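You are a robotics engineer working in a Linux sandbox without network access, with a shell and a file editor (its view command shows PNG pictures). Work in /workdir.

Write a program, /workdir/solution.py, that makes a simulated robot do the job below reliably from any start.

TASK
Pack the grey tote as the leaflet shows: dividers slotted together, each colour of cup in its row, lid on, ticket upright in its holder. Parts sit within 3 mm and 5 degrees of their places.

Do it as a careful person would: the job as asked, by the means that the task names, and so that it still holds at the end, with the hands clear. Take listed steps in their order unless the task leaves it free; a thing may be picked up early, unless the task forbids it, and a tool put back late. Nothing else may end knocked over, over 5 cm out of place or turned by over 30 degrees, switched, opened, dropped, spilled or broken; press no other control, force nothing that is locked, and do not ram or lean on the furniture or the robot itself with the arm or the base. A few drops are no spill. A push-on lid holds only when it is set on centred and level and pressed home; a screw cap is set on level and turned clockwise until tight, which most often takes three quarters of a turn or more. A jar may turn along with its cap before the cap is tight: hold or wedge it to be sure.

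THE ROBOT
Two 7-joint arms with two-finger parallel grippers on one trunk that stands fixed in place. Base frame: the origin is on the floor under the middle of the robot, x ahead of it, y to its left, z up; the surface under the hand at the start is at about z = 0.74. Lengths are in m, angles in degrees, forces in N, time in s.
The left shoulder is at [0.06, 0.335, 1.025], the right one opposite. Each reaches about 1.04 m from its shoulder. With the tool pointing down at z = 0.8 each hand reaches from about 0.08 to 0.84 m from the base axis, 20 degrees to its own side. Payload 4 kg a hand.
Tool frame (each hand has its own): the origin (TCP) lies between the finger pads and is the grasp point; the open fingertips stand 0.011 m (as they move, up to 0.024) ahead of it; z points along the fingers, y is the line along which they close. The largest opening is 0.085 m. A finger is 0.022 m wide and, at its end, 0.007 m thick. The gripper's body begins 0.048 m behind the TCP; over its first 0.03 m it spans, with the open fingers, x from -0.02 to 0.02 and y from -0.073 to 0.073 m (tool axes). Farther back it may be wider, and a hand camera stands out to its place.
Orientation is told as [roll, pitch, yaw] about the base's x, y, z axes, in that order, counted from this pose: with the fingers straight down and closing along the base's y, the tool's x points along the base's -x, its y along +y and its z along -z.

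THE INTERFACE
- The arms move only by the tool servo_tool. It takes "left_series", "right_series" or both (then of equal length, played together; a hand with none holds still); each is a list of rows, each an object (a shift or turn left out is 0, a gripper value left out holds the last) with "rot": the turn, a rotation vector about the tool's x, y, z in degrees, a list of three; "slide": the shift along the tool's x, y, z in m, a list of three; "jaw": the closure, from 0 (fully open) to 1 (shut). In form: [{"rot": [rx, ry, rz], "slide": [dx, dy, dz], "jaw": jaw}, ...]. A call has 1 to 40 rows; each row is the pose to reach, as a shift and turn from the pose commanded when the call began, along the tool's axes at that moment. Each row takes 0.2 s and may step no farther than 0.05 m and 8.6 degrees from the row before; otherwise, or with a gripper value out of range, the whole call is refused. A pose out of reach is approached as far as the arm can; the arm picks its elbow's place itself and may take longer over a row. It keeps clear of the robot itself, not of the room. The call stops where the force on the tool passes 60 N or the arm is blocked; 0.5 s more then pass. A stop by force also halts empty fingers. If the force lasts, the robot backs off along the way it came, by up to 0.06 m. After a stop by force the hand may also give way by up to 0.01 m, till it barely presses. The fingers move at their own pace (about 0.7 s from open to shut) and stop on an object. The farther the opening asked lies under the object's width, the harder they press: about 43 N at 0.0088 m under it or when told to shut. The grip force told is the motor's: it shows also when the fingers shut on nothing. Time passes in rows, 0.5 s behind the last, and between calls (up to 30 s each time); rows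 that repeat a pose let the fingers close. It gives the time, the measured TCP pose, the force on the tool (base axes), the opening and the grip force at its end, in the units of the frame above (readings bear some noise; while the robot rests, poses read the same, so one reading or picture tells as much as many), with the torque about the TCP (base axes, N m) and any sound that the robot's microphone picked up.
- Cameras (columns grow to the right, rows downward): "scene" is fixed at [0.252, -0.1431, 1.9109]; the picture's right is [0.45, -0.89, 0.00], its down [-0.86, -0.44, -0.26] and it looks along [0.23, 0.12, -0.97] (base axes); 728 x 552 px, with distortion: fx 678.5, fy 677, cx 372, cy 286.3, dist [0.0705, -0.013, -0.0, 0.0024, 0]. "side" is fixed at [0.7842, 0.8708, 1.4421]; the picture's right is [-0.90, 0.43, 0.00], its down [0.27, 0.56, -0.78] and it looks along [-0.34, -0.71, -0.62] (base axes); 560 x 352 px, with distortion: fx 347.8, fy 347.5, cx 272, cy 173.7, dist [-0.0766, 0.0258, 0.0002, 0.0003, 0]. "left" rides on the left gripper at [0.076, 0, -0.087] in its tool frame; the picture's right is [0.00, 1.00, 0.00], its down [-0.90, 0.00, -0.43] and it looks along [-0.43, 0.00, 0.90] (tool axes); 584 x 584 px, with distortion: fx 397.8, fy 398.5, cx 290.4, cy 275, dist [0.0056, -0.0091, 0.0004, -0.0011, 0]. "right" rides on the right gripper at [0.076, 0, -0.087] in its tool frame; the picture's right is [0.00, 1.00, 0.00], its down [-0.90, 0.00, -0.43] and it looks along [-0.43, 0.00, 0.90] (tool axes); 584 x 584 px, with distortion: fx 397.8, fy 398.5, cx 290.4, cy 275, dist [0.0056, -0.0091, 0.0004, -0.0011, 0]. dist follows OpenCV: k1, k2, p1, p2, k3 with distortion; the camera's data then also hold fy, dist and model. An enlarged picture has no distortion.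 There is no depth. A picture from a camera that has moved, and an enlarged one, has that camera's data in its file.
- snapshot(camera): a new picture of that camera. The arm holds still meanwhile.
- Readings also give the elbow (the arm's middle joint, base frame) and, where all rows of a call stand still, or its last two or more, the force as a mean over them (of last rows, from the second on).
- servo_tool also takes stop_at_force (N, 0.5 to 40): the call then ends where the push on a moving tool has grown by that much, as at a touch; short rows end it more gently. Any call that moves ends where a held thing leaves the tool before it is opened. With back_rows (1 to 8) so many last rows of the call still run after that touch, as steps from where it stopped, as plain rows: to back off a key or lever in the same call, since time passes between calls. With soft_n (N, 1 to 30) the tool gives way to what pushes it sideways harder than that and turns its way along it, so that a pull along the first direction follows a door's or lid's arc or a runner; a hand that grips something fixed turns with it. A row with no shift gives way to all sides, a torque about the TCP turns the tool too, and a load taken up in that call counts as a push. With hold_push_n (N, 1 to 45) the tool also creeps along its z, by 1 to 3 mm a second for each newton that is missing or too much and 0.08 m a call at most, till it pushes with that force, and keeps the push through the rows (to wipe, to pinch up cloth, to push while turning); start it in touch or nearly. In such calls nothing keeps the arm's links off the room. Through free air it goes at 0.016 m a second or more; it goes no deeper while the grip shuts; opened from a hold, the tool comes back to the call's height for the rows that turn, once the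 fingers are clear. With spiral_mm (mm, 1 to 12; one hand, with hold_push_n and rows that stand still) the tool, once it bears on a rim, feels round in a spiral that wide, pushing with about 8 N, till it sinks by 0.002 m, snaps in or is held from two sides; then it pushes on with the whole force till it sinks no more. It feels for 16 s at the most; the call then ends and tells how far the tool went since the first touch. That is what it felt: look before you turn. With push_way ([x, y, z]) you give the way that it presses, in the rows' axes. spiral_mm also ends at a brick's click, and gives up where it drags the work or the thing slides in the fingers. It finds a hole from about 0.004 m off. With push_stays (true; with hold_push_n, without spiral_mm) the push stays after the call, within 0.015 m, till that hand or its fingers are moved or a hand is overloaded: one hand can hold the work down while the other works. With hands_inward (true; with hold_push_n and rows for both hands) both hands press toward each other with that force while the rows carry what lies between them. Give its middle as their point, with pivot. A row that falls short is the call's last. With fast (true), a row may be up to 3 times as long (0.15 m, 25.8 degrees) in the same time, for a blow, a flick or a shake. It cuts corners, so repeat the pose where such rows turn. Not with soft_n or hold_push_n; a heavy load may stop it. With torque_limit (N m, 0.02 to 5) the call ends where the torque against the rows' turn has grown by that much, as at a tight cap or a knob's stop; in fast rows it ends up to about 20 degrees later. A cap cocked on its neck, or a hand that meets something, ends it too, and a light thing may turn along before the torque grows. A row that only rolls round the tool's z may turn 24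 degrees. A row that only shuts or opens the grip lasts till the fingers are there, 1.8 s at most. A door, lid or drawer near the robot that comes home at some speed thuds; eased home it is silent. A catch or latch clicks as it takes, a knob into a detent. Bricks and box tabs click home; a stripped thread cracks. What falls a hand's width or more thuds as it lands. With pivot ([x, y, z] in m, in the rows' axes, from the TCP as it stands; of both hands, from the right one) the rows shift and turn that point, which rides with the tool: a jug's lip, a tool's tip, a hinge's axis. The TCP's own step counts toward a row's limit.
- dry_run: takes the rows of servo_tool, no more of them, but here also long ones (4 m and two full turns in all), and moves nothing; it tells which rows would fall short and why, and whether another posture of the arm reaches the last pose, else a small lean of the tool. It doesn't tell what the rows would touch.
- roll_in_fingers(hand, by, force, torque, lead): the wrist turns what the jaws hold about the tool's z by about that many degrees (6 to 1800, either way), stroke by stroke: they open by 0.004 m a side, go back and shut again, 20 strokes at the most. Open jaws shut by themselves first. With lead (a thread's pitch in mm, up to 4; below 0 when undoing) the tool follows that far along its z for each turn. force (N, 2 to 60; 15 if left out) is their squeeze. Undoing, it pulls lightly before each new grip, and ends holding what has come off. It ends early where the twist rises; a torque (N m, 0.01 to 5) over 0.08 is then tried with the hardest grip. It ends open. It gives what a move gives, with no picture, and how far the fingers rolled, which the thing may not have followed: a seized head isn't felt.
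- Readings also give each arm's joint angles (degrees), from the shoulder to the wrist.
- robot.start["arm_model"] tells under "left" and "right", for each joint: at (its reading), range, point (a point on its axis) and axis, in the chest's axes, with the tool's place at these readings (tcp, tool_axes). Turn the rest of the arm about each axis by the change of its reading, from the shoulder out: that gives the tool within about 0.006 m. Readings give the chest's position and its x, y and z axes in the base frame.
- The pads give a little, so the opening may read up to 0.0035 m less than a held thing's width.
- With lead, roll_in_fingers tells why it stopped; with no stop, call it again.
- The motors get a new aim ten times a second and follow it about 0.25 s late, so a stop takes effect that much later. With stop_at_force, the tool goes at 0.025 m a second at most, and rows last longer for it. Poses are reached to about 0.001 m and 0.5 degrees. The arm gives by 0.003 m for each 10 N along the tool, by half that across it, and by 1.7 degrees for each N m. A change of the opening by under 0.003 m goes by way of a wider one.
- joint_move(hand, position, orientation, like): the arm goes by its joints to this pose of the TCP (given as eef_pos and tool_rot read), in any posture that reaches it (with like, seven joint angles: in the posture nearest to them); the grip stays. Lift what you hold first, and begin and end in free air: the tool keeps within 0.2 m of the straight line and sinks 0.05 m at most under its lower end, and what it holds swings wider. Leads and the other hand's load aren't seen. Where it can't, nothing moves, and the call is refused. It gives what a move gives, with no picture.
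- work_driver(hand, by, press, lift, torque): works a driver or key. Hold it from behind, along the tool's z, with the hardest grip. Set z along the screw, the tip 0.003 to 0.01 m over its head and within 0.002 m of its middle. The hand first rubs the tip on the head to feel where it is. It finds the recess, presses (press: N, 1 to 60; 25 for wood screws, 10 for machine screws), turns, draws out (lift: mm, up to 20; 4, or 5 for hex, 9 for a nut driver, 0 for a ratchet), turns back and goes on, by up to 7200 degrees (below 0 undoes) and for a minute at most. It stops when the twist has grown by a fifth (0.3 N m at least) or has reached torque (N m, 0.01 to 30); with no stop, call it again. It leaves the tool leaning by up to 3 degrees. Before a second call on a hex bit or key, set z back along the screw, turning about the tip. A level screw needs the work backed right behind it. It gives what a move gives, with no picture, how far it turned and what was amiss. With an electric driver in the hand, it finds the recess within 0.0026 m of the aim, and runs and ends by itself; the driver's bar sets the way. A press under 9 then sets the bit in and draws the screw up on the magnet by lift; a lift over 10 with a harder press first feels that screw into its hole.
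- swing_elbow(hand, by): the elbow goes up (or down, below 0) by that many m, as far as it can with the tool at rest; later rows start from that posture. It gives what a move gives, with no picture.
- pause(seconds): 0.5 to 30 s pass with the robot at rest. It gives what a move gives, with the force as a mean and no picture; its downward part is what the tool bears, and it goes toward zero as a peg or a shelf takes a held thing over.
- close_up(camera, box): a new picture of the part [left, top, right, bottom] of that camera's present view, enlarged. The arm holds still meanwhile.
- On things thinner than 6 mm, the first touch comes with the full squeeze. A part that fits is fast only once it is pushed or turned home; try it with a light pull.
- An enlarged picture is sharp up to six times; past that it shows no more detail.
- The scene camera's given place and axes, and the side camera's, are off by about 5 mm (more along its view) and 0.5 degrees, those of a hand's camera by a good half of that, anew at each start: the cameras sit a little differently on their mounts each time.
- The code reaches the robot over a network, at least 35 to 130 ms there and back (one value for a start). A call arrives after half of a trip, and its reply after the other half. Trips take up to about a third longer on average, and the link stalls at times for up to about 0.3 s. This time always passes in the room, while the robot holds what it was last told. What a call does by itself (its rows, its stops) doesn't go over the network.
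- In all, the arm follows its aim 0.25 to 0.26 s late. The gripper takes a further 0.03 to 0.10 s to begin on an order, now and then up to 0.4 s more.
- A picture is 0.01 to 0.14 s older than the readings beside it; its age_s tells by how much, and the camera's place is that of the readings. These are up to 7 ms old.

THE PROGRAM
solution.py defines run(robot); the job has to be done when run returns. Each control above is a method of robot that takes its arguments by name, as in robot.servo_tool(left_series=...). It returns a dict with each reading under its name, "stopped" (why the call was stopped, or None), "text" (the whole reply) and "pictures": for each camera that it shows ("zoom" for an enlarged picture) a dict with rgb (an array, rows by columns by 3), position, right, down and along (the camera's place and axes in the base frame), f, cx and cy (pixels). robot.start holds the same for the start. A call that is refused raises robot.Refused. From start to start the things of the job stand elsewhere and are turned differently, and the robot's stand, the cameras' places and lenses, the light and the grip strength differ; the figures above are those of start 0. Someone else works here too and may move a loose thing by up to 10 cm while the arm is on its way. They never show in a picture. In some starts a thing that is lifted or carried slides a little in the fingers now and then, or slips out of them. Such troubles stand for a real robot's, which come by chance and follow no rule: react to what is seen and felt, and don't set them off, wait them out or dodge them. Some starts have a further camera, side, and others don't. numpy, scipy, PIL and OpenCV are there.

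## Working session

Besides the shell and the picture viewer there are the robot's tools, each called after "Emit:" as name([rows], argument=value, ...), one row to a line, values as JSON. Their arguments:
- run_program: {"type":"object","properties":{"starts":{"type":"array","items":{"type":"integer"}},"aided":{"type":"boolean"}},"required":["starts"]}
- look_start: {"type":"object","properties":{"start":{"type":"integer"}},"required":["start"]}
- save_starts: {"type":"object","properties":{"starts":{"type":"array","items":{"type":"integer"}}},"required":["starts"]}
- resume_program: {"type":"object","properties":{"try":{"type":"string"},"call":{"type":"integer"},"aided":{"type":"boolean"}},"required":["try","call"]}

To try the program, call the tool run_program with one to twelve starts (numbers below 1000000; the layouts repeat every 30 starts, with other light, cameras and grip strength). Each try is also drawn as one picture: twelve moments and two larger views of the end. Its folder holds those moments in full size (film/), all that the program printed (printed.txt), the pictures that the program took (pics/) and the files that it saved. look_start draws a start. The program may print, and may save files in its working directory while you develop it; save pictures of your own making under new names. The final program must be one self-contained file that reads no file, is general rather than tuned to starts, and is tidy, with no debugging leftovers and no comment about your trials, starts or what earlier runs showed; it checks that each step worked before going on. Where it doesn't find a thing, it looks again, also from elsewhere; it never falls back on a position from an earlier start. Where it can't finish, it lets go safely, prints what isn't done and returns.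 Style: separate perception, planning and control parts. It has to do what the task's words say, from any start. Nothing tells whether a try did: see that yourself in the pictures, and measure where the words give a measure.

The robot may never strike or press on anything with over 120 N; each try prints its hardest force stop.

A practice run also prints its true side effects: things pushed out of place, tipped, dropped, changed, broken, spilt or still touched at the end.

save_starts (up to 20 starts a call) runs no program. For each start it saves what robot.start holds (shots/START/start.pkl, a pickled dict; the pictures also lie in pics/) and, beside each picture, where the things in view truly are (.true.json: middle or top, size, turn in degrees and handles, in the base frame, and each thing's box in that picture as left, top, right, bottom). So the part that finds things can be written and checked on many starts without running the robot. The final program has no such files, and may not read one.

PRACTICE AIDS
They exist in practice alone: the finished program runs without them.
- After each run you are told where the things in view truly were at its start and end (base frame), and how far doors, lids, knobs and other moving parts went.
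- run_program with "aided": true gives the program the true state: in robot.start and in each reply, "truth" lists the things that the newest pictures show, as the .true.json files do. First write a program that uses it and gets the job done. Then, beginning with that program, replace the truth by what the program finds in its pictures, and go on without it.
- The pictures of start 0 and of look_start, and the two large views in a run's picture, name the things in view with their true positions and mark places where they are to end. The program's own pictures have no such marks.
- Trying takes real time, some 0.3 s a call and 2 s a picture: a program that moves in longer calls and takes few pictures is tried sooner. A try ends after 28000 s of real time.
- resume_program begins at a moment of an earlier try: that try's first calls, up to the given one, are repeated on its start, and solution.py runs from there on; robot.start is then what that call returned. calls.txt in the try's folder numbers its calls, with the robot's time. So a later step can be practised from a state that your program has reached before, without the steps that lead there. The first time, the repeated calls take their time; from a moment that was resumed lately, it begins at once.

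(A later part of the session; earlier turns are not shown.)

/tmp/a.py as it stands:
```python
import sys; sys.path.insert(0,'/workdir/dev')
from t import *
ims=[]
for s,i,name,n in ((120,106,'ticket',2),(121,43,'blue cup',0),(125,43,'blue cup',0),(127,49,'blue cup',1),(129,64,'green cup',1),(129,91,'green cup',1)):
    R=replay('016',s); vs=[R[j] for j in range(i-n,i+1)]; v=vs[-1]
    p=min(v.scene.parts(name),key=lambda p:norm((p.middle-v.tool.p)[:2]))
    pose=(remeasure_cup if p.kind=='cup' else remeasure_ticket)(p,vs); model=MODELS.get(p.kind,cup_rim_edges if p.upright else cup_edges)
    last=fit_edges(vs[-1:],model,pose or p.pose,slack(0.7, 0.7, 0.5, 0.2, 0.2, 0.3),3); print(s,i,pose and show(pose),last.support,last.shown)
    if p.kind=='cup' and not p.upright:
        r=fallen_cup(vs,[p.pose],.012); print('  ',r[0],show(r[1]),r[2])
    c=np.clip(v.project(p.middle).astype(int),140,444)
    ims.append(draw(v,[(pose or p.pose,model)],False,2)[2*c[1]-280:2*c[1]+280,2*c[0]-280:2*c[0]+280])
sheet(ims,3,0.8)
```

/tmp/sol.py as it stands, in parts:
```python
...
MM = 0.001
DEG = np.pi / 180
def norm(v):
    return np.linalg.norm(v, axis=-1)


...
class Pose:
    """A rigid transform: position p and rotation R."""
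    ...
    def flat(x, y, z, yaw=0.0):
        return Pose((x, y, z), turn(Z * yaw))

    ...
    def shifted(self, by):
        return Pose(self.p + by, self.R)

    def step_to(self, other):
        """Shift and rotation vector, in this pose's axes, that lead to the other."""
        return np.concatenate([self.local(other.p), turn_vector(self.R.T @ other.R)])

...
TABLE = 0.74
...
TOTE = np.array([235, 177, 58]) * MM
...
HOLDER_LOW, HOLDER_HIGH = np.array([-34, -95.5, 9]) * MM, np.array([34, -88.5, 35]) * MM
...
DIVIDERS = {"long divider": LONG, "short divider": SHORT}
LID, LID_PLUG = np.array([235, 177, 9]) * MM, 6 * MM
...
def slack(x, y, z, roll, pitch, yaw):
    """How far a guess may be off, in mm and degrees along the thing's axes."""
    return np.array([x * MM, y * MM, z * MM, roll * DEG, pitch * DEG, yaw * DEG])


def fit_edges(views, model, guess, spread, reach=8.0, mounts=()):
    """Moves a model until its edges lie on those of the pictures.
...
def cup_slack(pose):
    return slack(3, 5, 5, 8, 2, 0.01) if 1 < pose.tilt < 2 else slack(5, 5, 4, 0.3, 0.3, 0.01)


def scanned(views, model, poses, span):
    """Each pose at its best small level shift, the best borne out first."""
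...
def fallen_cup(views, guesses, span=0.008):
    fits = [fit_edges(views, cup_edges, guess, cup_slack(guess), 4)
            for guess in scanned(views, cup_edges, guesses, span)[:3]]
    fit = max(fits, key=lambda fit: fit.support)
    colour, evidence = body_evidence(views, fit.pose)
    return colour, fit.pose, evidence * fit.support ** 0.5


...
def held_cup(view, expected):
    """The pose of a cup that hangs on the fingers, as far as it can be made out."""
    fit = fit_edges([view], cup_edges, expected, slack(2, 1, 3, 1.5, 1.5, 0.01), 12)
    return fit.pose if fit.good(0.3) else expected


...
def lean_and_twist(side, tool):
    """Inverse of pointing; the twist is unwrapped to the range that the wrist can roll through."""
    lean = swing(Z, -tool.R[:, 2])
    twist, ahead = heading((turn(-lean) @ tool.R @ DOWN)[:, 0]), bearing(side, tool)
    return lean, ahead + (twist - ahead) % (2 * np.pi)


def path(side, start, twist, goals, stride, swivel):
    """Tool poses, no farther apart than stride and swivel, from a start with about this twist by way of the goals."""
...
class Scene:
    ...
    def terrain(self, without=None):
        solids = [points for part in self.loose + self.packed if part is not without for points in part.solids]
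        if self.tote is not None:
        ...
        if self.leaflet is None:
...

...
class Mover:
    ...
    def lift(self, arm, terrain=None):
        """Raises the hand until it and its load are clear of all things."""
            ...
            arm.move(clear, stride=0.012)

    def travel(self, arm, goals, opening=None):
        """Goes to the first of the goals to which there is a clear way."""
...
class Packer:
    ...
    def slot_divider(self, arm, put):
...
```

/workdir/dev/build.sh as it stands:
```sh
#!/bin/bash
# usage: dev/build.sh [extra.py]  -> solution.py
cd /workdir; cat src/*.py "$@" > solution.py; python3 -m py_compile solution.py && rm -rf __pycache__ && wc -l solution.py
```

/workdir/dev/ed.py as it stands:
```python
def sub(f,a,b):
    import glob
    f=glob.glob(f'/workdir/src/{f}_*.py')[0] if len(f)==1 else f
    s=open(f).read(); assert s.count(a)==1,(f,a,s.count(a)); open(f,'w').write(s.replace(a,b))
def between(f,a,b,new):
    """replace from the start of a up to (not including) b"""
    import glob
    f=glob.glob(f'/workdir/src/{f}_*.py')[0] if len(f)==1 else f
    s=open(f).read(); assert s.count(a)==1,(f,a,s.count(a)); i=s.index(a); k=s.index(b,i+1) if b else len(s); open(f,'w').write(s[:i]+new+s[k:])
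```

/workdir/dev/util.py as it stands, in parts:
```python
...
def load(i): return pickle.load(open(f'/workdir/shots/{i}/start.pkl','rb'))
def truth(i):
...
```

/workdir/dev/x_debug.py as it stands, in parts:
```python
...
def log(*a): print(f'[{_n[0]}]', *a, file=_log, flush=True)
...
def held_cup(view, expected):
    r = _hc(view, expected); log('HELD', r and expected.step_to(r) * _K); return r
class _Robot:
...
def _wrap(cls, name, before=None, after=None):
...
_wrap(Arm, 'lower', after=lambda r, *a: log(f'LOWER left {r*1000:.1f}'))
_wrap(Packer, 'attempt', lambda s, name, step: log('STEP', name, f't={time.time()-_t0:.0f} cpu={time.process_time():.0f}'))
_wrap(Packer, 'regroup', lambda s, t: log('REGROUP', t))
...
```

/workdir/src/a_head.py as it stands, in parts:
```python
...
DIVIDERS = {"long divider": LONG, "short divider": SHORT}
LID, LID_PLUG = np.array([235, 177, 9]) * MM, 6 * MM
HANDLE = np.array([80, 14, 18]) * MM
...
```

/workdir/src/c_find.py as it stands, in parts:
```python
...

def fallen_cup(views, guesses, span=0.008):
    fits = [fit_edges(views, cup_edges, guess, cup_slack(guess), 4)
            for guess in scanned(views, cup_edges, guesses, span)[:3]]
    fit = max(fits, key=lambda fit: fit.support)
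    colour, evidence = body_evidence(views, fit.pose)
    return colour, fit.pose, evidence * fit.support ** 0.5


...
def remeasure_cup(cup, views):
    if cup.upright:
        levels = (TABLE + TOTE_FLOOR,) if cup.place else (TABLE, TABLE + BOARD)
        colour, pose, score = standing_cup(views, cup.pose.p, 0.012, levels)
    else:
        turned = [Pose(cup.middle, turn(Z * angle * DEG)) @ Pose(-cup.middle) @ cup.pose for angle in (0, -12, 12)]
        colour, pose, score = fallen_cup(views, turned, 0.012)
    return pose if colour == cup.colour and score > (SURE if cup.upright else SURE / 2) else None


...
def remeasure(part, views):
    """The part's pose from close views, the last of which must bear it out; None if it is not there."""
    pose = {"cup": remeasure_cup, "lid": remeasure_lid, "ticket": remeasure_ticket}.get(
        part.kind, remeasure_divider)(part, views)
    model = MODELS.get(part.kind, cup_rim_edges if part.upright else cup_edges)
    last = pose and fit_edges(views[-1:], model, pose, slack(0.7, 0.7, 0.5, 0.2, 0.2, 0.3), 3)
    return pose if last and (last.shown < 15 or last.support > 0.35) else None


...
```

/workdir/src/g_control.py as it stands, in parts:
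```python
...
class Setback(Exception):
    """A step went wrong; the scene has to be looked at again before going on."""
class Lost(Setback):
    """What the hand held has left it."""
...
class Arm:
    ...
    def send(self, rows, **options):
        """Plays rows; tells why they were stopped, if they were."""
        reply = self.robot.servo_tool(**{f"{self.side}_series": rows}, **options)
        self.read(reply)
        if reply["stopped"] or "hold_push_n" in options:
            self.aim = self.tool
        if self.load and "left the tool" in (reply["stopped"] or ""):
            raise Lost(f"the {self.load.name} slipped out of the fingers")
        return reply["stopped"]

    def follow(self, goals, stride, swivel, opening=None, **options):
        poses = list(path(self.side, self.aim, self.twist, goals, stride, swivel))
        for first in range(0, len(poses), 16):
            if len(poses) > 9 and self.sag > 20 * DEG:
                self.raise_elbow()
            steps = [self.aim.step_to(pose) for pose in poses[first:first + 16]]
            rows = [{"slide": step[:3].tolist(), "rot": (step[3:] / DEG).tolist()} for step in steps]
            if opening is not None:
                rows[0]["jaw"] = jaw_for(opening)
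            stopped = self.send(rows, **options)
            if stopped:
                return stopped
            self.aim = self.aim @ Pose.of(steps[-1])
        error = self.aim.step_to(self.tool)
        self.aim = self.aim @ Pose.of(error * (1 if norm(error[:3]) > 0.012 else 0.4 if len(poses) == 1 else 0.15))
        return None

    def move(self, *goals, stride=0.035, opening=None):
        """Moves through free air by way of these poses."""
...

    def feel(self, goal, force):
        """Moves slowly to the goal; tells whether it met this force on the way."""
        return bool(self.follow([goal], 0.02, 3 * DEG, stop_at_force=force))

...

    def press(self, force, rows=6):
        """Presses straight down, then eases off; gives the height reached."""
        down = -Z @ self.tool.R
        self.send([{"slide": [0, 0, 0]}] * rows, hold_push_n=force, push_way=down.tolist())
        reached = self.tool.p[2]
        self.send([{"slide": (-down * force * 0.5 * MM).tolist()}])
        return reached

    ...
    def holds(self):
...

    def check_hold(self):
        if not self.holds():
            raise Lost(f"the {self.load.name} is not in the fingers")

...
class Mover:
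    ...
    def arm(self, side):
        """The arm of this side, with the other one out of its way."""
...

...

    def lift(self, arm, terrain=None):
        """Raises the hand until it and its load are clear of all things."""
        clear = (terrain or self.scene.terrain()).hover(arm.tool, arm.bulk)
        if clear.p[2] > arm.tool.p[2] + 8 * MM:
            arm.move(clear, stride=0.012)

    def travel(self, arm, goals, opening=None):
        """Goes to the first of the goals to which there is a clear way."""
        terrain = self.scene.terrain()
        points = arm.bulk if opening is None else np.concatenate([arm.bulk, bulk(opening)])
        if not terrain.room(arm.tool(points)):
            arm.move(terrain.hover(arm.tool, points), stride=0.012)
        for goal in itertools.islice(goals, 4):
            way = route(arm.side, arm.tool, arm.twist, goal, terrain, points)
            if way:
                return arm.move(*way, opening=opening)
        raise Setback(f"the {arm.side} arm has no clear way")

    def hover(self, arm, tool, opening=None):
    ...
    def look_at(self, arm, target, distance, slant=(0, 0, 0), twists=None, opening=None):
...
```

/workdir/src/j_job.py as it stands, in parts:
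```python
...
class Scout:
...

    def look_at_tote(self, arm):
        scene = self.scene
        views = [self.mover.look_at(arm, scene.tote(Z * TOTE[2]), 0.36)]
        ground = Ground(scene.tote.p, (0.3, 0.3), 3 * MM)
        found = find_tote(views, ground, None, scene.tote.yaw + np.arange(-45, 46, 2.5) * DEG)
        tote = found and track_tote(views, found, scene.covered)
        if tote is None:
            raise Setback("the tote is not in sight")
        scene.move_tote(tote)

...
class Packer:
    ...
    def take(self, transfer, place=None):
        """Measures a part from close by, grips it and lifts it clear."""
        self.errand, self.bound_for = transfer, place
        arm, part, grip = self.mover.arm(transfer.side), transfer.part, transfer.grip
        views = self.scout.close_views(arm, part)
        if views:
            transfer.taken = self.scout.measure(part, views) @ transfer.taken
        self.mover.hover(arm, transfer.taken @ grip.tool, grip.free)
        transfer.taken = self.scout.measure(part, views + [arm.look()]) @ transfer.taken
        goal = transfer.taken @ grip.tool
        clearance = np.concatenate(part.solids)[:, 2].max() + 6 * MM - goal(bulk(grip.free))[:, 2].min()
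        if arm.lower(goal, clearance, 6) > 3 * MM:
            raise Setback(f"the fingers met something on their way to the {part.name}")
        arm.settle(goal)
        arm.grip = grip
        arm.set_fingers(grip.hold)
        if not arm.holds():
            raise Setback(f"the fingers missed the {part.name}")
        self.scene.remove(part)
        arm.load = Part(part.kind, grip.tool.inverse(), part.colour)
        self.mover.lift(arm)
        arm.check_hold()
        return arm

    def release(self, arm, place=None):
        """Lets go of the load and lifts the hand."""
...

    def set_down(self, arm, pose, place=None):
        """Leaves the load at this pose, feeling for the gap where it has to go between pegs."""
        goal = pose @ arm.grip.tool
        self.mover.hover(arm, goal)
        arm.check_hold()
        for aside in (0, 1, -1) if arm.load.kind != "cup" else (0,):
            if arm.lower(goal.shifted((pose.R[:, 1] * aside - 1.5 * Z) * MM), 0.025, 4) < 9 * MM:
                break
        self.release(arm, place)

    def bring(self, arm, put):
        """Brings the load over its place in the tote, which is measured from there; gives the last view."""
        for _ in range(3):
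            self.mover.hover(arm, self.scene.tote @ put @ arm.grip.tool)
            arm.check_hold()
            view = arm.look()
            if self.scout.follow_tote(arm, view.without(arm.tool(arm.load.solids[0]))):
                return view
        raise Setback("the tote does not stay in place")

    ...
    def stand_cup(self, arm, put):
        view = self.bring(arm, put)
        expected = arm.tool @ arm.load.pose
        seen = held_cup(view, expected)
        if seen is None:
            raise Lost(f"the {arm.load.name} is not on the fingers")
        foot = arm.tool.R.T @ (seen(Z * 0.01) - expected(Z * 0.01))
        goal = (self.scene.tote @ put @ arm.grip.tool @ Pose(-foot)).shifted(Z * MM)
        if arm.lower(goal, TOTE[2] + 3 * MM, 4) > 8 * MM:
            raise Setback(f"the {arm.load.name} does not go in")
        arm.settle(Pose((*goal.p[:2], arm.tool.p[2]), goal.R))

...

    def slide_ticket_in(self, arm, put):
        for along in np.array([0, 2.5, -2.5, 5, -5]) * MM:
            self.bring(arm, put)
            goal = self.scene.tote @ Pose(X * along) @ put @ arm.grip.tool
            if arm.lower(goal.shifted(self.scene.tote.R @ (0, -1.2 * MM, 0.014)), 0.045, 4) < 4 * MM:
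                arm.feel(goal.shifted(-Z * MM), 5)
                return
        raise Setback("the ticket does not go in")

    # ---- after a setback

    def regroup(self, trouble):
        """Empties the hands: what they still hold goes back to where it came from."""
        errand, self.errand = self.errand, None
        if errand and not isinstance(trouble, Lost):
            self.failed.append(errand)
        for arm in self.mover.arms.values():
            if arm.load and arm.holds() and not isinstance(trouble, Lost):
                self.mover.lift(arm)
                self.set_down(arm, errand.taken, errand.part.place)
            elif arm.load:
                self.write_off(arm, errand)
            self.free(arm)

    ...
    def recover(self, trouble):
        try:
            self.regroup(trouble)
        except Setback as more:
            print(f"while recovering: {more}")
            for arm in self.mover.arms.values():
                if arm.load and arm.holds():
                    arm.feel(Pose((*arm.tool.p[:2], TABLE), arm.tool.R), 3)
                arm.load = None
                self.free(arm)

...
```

View /workdir/v/a.png

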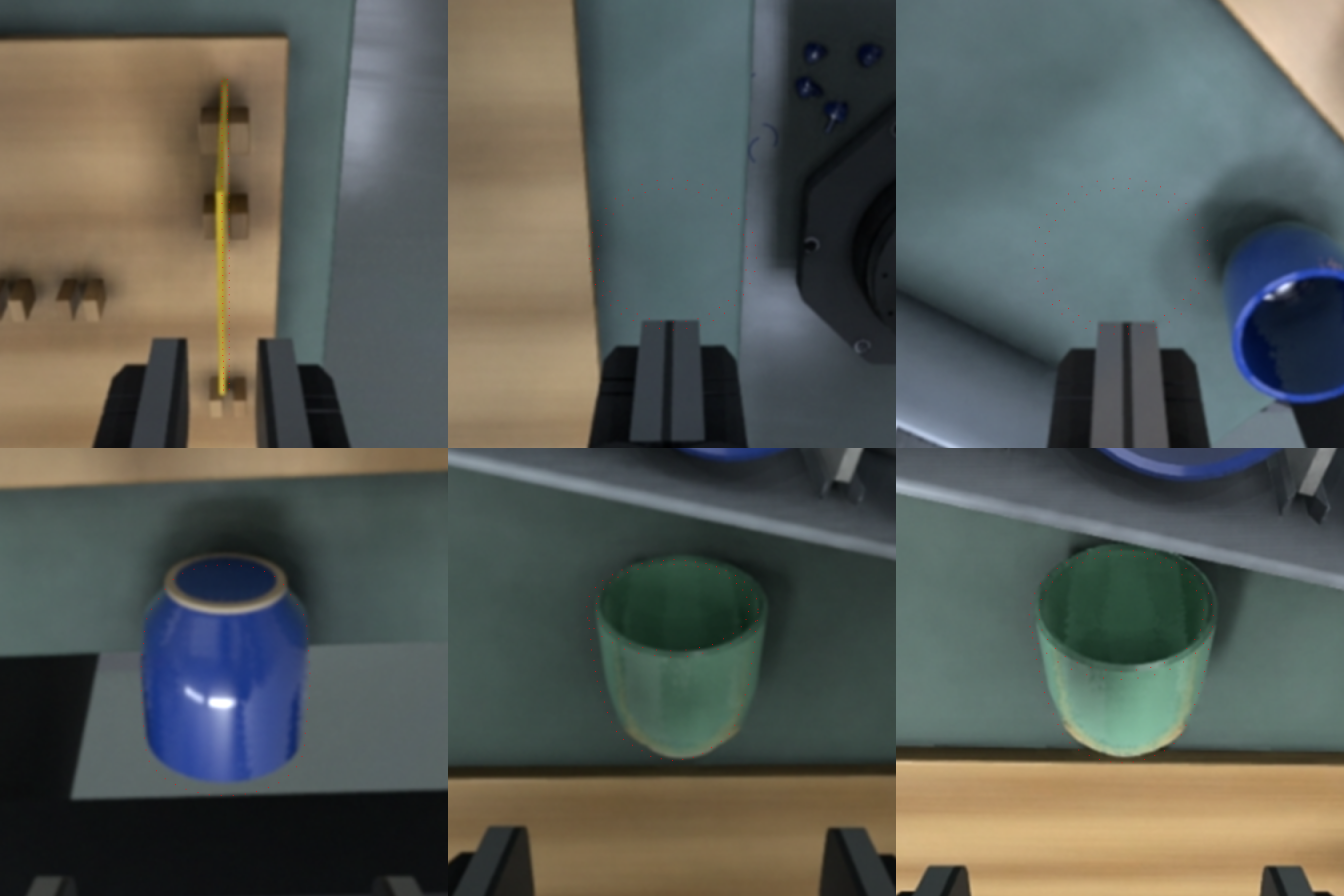

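```bash
cd /workdir && grep -v "servo\|swing\|sweep\|look" runs/016_start127/log.txt | grep -n "blue\|flats\|REGROUP" | head -32 | cut -c1-140; python3 - <<'E'
import sys; sys.path.insert(0,'/workdir/dev')
from t import *
print([(q['name'],q['centre']) for q in truth(7) if 'blue' in q['name']])
print(sorted([(round(q['centre'][0],3),s) for s in range(30) for q in truth(s) if 'cup' in q['name']])[:12])
E
grep -h "no arm can" -B12 runs/016_start128/log.txt | grep -v "servo\|sweep\|swing" | head -20 | cut -c1-140
```

```text
9:[53] STOCK blue cup [ 764.5 -356.6  739.4] yaw -0.0 tilt 0.0
12:[53] STOCK blue cup [ 500.4 -430.6  740.5] yaw -0.0 tilt 0.0
17:[53] STOCK blue cup [ 330.8 -229.   763.5] yaw -180.0 tilt 87.0
19:[53] STOCK blue cup [ 425.  -182.7  747.8] yaw -0.0 tilt 0.0
20:[53] STOCK flats 141 cloth 23533 tote [522.8  69.8 740. ] yaw -89.9 tilt 0.0
71:[170] STEP a blue cup t=407 cpu=33
72:[170] TAKE blue cup [ 764.5 -356.6  739.4] yaw -0.0 tilt 0.0 right cost 1.38 free 0.0 pitch 8
73:[173] MEASURE blue cup [ 763.6 -355.6  738.8] yaw -0.0 tilt 0.0 shift [-0.9  1.  -0.6]
79:[189] PACKED blue cup [ 0.9 -0.7 -0.   0.  -0.   0. ]
80:[189] STEP a blue cup t=458 cpu=35
81:[189] TAKE blue cup [ 500.4 -430.6  740.5] yaw -0.0 tilt 0.0 right cost 0.96 free 0.0 pitch -0
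82:[192] MEASURE blue cup [ 501.4 -429.5  739.3] yaw 0.0 tilt 0.0 shift [ 1.   1.1 -1.1]
88:[207] PACKED blue cup [ 1.   0.6 -0.   0.   0.   0. ]
89:[207] STEP a blue cup t=506 cpu=37
90:[207] TAKE blue cup [ 425.  -182.7  747.8] yaw -0.0 tilt 0.0 right cost 1.12 free 0.0 pitch -0
91:[211] MEASURE blue cup [ 424.7 -182.   746.9] yaw 0.0 tilt 0.0 shift [-0.3  0.7 -0.9]
97:[234] PACKED blue cup [ 1.1  0.7 -0.  -0.  -0.   0. ]
98:[234] STEP a blue cup t=567 cpu=38
99:[234] TAKE blue cup [ 330.8 -229.   763.5] yaw -180.0 tilt 87.0 right cost 0.93 free 0.06 pitch -110
100:[236] MEASURE blue cup [ 329.2 -229.9  764. ] yaw 179.9 tilt 86.8 shift [-1.6 -0.8  0.6]
104:[256] STOCK blue cup [ 330.5 -228.2  760.9] yaw 179.8 tilt 87.9
113:[256] STOCK flats 132 cloth 40274 tote [523.7  67.1 740. ] yaw -90.0 tilt 0.0
114:[256] SETBACK measure the blue cup is no longer where it was
115:[256] REGROUP the blue cup is no longer where it was
116:[256] TAKE blue cup [ 330.5 -228.2  760.9] yaw 179.8 tilt 87.9 right cost 2.03 free 0.06 pitch -110
117:[258] MEASURE blue cup [ 330.5 -229.4  760.6] yaw 179.9 tilt 88.3 shift [ 0.  -1.2 -0.4]
118:[260] MEASURE blue cup [ 330.6 -229.8  760.9] yaw -179.7 tilt 88.6 shift [ 0.1 -0.3  0.3]
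121:[273] TAKE blue cup [ 500.1 -211.4  768.1] yaw 153.4 tilt 86.9 right cost 1.10 free 0.06 pitch -87
122:[275] MEASURE blue cup [ 498.4 -210.1  764.3] yaw 153.4 tilt 86.9 shift [-1.8  1.3 -3.8]
123:[277] MEASURE blue cup [ 497.6 -210.7  764.5] yaw 152.4 tilt 86.0 shift [-0.7 -0.7  0.2]
126:[289] TAKE blue cup [410.3 180.1 759.6] yaw 148.2 tilt 87.0 right cost 2.75 free 0.06 pitch 45
127:[291] MEASURE blue cup [405.9 181.5 758.6] yaw 147.7 tilt 87.8 shift [-4.3  1.5 -0.9]
[('blue tasting cup', [0.307, -0.229, 0.761]), ('blue tasting cup', [0.501, -0.43, 0.763])]
[(0.306, 8), (0.307, 7), (0.34, 8), (0.35, 8), (0.356, 17), (0.356, 20), (0.357, 22), (0.359, 8), (0.368, 7), (0.369, 0), (0.369, 10), (0.37, 27)]
[360] STOCK ticket [350.9 200.1 751. ] yaw 93.1 tilt 0.6
[360] STOCK lid [574.7 312.1 747.3] yaw 93.1 tilt 0.4
[360] STOCK white cup [ 749.7 -288.5  740.2] yaw 0.0 tilt 0.0
[360] STOCK green cup [ 745.2 -379.1  740.7] yaw 0.0 tilt 0.0
[360] STOCK white cup [ 502.6 -358.6  749.6] yaw 0.0 tilt 0.0
[360] STOCK white cup [ 554.1 -185.6  748.5] yaw 0.0 tilt 0.0
[360] STOCK green cup [ 568.4 -317.6  749.1] yaw -0.0 tilt 0.0
[360] STOCK green cup [ 466.4 -228.7  749.1] yaw 0.0 tilt 0.0
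[360] STOCK green cup [ 350.4 -218.8  748.8] yaw -0.0 tilt 0.0
[360] STOCK white cup [340.3  -4.5 740.6] yaw 0.0 tilt 0.0
[360] STOCK blue cup [ 409.9 -333.7  766.9] yaw 149.9 tilt 85.8
[360] STOCK flats 109 cloth 23883 tote [534.   -4.2 740. ] yaw -146.3 tilt 0.0
[360] REGROUP no arm can bring a blue cup to its place
```

```bash
cd /workdir && python3 - <<'E'
import sys; sys.path.insert(0,'dev')
from ed import *
sub('c','''def fallen_cup(views, guesses, span=0.008):
    fits = [fit_edges(views, cup_edges, guess, cup_slack(guess), 4)
            for guess in scanned(views, cup_edges, guesses, span)[:3]]
''','''def fallen_cup(views, guesses, span=0.008, reaches=(4,)):
    fits = [fit_edges(views, cup_edges, guess, cup_slack(guess), reach)
            for guess in scanned(views, cup_edges, guesses, span)[:3] for reach in reaches]
''')
sub('c',"fallen_cup(views, turned, 0.012)","fallen_cup(views, turned, 0.012, (4, 12))")
sub('c',"slack(0.7, 0.7, 0.5, 0.2, 0.2, 0.3), 3)","slack(1.5, 1.5, 1.5, 1, 1, 1.5), 6)")
# ---- control
between('g','    def feel(self','    def press(self','''    def feel(self, goal, force, stride=0.005):
        """Moves slowly to the goal; tells whether it met this force on the way."""
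        return bool(self.follow([goal], stride, stride * 600 * DEG, stop_at_force=force))

    def settle(self, goal, within=0.6 * MM):
        """Corrects what is left of the last move's error."""
        for _ in range(6):
            error = self.tool.step_to(goal)
            if norm(error[:3] @ self.tool.R[:2].T) < within and norm(error[:3]) < 2 * within \\
                    and norm(error[3:]) < 0.3 * DEG:
                break
            self.move(goal, stride=0.005)

    def lower(self, goal, clearance, force):
        """Comes straight down on the goal, slowly over the last stretch; gives the height that is left."""
        above = goal.shifted(Z * clearance)
        self.move(above, stride=0.012)
        self.settle(above, MM)
        self.feel(goal, force, 0.02)
        return self.tool.p[2] - goal.p[2]

    def thread(self, goal, way, span, within):
        """Feels for a narrow opening just under the load, up to span mm either way; tells whether it sank in."""
        height = self.tool.p[2] + 2 * MM
        for offset in [0] + sorted(range(-span, span + 1), key=abs):
            aim = goal.shifted(way * offset * MM)
            self.settle(Pose((*aim.p[:2], height), aim.R), 0.5 * MM)
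            if not self.feel(aim.shifted(Z * (height - aim.p[2] - 8 * MM)), 3.5, 2 * MM):
                self.feel(aim, 5, 3 * MM)
            if self.tool.p[2] - goal.p[2] < within:
                return True
            height = self.tool.p[2] + 3 * MM
        return False

''')
sub('g','''            raise Lost(f"the {self.load.name} slipped out of the fingers")
''','''            raise (Setback if self.holds() else Lost)(f"the {self.load.name} slipped in the fingers")
''')
sub('g','''    def check_hold(self):
        if not self.holds():
''','''    def may_hold(self):
        """Fingers that are spread within a cup can give way, so their opening does not prove that it is gone."""
        return self.load is not None and (self.holds() or self.grip.sunk > 0)

    def check_hold(self):
        if not self.may_hold():
''')
# ---- job
between('j','    def set_down(self','    def bring(self','''    def set_down(self, arm, pose, place=None):
        """Leaves the load at this pose; a plate has to find the gap between its pegs."""
        goal = (pose @ arm.grip.tool).shifted(-Z * 1.5 * MM)
        self.mover.hover(arm, goal)
        arm.check_hold()
        if arm.lower(goal, 0.028, 4) > 9 * MM and arm.load.kind in PLATES:
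            arm.thread(goal, pose.R[:, 1], 4, 9 * MM)
        self.release(arm, place)

''')
sub('a','LID, LID_PLUG =','PLATES = (*DIVIDERS, "ticket")\nLID, LID_PLUG =')
between('j','''        view = self.bring(arm, put)
        expected''','        foot = ','''        view = self.bring(arm, put)
        expected = arm.tool @ arm.load.pose
        seen = held_cup(view, expected)
''')
between('j','    def slide_ticket_in','    # ---- after a setback','''    def slide_ticket_in(self, arm, put):
        """Takes the ticket down past the lid's edge at a distance, and then along the tote's wall."""
        self.scout.look_at_tote(arm, 0.3, [lean_and_twist(arm.side, self.scene.tote @ put @ arm.grip.tool)[1]])
        tote, upright = self.scene.tote, Pose.flat(*put.p, put.yaw)
        goal = (tote @ upright @ arm.grip.tool).shifted(-Z * MM)
        rim = HOLDER_HIGH[2] - put.p[2] + MM
        beside = goal.shifted(tote.R @ (0, -3 * MM, rim + MM))
        self.mover.hover(arm, beside)
        arm.check_hold()
        if arm.lower(beside.shifted(Z * 0.012), 0.028, 3.5) < 0.008:
            arm.feel(beside, 3.5, 3 * MM)
            if arm.thread(goal, tote.R[:, 0], 5, rim - 8 * MM):
                arm.feel(tote @ put @ arm.grip.tool, 4, 3 * MM)
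                return
        raise Setback("the ticket does not go in")

''')
sub('j','''    def look_at_tote(self, arm):
        scene = self.scene
        views = [self.mover.look_at(arm, scene.tote(Z * TOTE[2]), 0.36)]
''','''    def look_at_tote(self, arm, distance=0.36, twists=None):
        scene = self.scene
        views = [self.mover.look_at(arm, scene.tote(Z * TOTE[2]), distance, twists=twists)]
''')
sub('j',"if arm.load and arm.holds() and not isinstance(trouble, Lost):","if arm.may_hold() and not isinstance(trouble, Lost):")
sub('j',"""                if arm.load and arm.holds():
                    arm.feel(Pose((*arm.tool.p[:2], TABLE), arm.tool.R), 3)""","""                if arm.may_hold():
                    arm.feel(Pose((*arm.tool.p[:2], TABLE), arm.tool.R), 3)""")
E
grep -n "def feel" -A3 src_016/g_control.py; sed -n '/def slot_divider/,/def tamp/p' src/j_job.py; python3 /tmp/a.py 2>&1 | head -12
```

```text
89:    def feel(self, goal, force):
90-        """Moves slowly to the goal; tells whether it met this force on the way."""
91-        return bool(self.follow(between(self.side, self.aim, goal, 0.02, 3 * DEG, self.twist), stop_at_force=force))
92-
    def slot_divider(self, arm, put):
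        for along in (0, 0, 1.5, -1.5, 3, -3):
            self.bring(arm, put)
            goal = self.scene.tote @ put @ Pose((along * MM, 0, -2 * MM)) @ arm.grip.tool
            if arm.lower(goal, TOTE[2] + 8 * MM, 15) < 14 * MM:
                arm.press(15)
                return
        raise Setback(f"the {arm.load.name} does not go in")

    def tamp(self, divider):
120 106 [384.9 257.1 748.3] yaw 88.64 tilt 1.02 0.2777777777777778 90
121 43 None 0.1206896551724138 58
125 43 None 0.0 58
127 49 [ 329.7 -229.6  762.5] yaw -178.53 tilt 88.43 0.44642857142857145 56
   blue [ 329.1 -229.8  763.9] yaw 179.87 tilt 86.78 0.6633666339888148
129 64 [586.5 -29.1 760. ] yaw 90.53 tilt 86.45 0.6972477064220184 109
   green [584.1 -29.9 760.8] yaw 89.17 tilt 88.09 0.5947320184591441
129 91 [584.7 -28.9 759.7] yaw 105.01 tilt 86.30 0.6448598130841121 107
   green [584.1 -29.2 761.8] yaw 105.40 tilt 86.41 0.6462504172942646
```

```bash
cd /workdir && for s in 120 121 122 125 126 127 128 129 131; do grep -v "servo\|swing" runs/016_start$s/log.txt | grep -A2 "slot_divider/bring" | grep LOWER | awk '{printf "%s ", $4}'; echo; done
python3 - <<'E'
import sys; sys.path.insert(0,'dev')
from ed import *
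sub('g',"stride, stride * 600 * DEG, stop","stride, 3 * DEG, stop")
sub('g',"if len(poses) > 9 and self.sag > 20 * DEG:","if len(poses) > 9 and not options and self.sag > 20 * DEG:")
between('j','    def slot_divider','    def tamp','''    def slot_divider(self, arm, put):
        self.bring(arm, put)
        goal = (self.scene.tote @ put @ arm.grip.tool).shifted(-Z * 2 * MM)
        if arm.lower(goal, TOTE[2] + 8 * MM, 15) > 14 * MM:
            raise Setback(f"the {arm.load.name} does not go in")
        arm.press(15)

''')
sub('j',"goal = (tote @ upright @ arm.grip.tool).shifted(-Z * MM)","goal = (tote @ upright @ arm.grip.tool).shifted(tote.R @ (0, -0.4 * MM, -MM))")
sub('j',"if arm.lower(goal, 0.028, 4) > 9 * MM and","if arm.lower(goal, 0.028, 10 if arm.load.kind in DIVIDERS else 4) > 9 * MM and")
sub('j','''                self.mover.lift(arm)
                self.set_down(arm, errand.taken''','''                self.mover.lift(arm, spare=0.04)
                self.set_down(arm, errand.taken''')
sub('j','''"""Empties the hands: what they still hold goes back to where it came from."""''','''"""Empties the hands: what they still hold, maybe askew by now, goes back to where it came from."""''')
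between('g','    def lift(self','    def travel(','''    def lift(self, arm, spare=0.0):
        """Raises the hand until it and its load are clear of all things, with this height to spare."""
        clear = self.scene.terrain().hover(arm.tool, arm.bulk).shifted(Z * spare)
        if clear.p[2] > arm.tool.p[2] + 8 * MM:
            arm.move(clear, stride=0.012)

''')
sub('dev/x_debug.py',"log('HELD', r and expected.step_to(r) * _K)","log('HELD', None if r is expected else expected.step_to(r) * _K)")
sub('dev/x_debug.py',"_wrap(Packer, 'attempt'","_wrap(Arm, 'thread', after=lambda r, s, g, *a: log(f'THREAD {r} left {(s.tool.p[2]-g.p[2])*1000:.1f}'))\n_wrap(Arm, 'set_fingers', after=lambda r, s, o: s.grip and o == s.grip.hold and log(f'GRIP {s.opening*1000:.1f}'))\n_wrap(Packer, 'attempt'")
E
cat > dev/sum.sh <<'E'
#!/bin/bash
# usage: dev/sum.sh run   -> short digest of each try
for d in /workdir/runs/$1_start*; do f=$d/log.txt
echo "== $(basename $d) $(tail -1 $f | cut -c1-60) takes $(grep -c TAKE $f) sweeps $(( $(grep -c 'look.*sweep' $f) / 8 )) | $(tail -1 $d/printed.txt | cut -c1-70)"
grep "REGROUP\|SOUND\|THREAD\|Traceback\|Error" $f | sed 's/\].*SOUND/] SOUND/' | cut -c1-110 | head -${N:-8}
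done
E
chmod +x dev/sum.sh; dev/build.sh dev/x_debug.py
```

```text
1.4 2.1 1.9 1.4 1.9 
3.3 2.4 2.4 2.0 2.5 
19.0 26.8 24.6 27.4 2.1 1.2 0.7 0.8 0.8 
2.7 2.5 2.3 2.5 1.1 
3.4 3.1 2.3 3.6 1.7 
1.9 3.2 3.0 4.3 6.1 
3.8 2.4 1.9 2.3 2.2 
2.0 2.1 1.4 2.0 1.7 
2.6 1.5 1.3 
2044 solution.py
```

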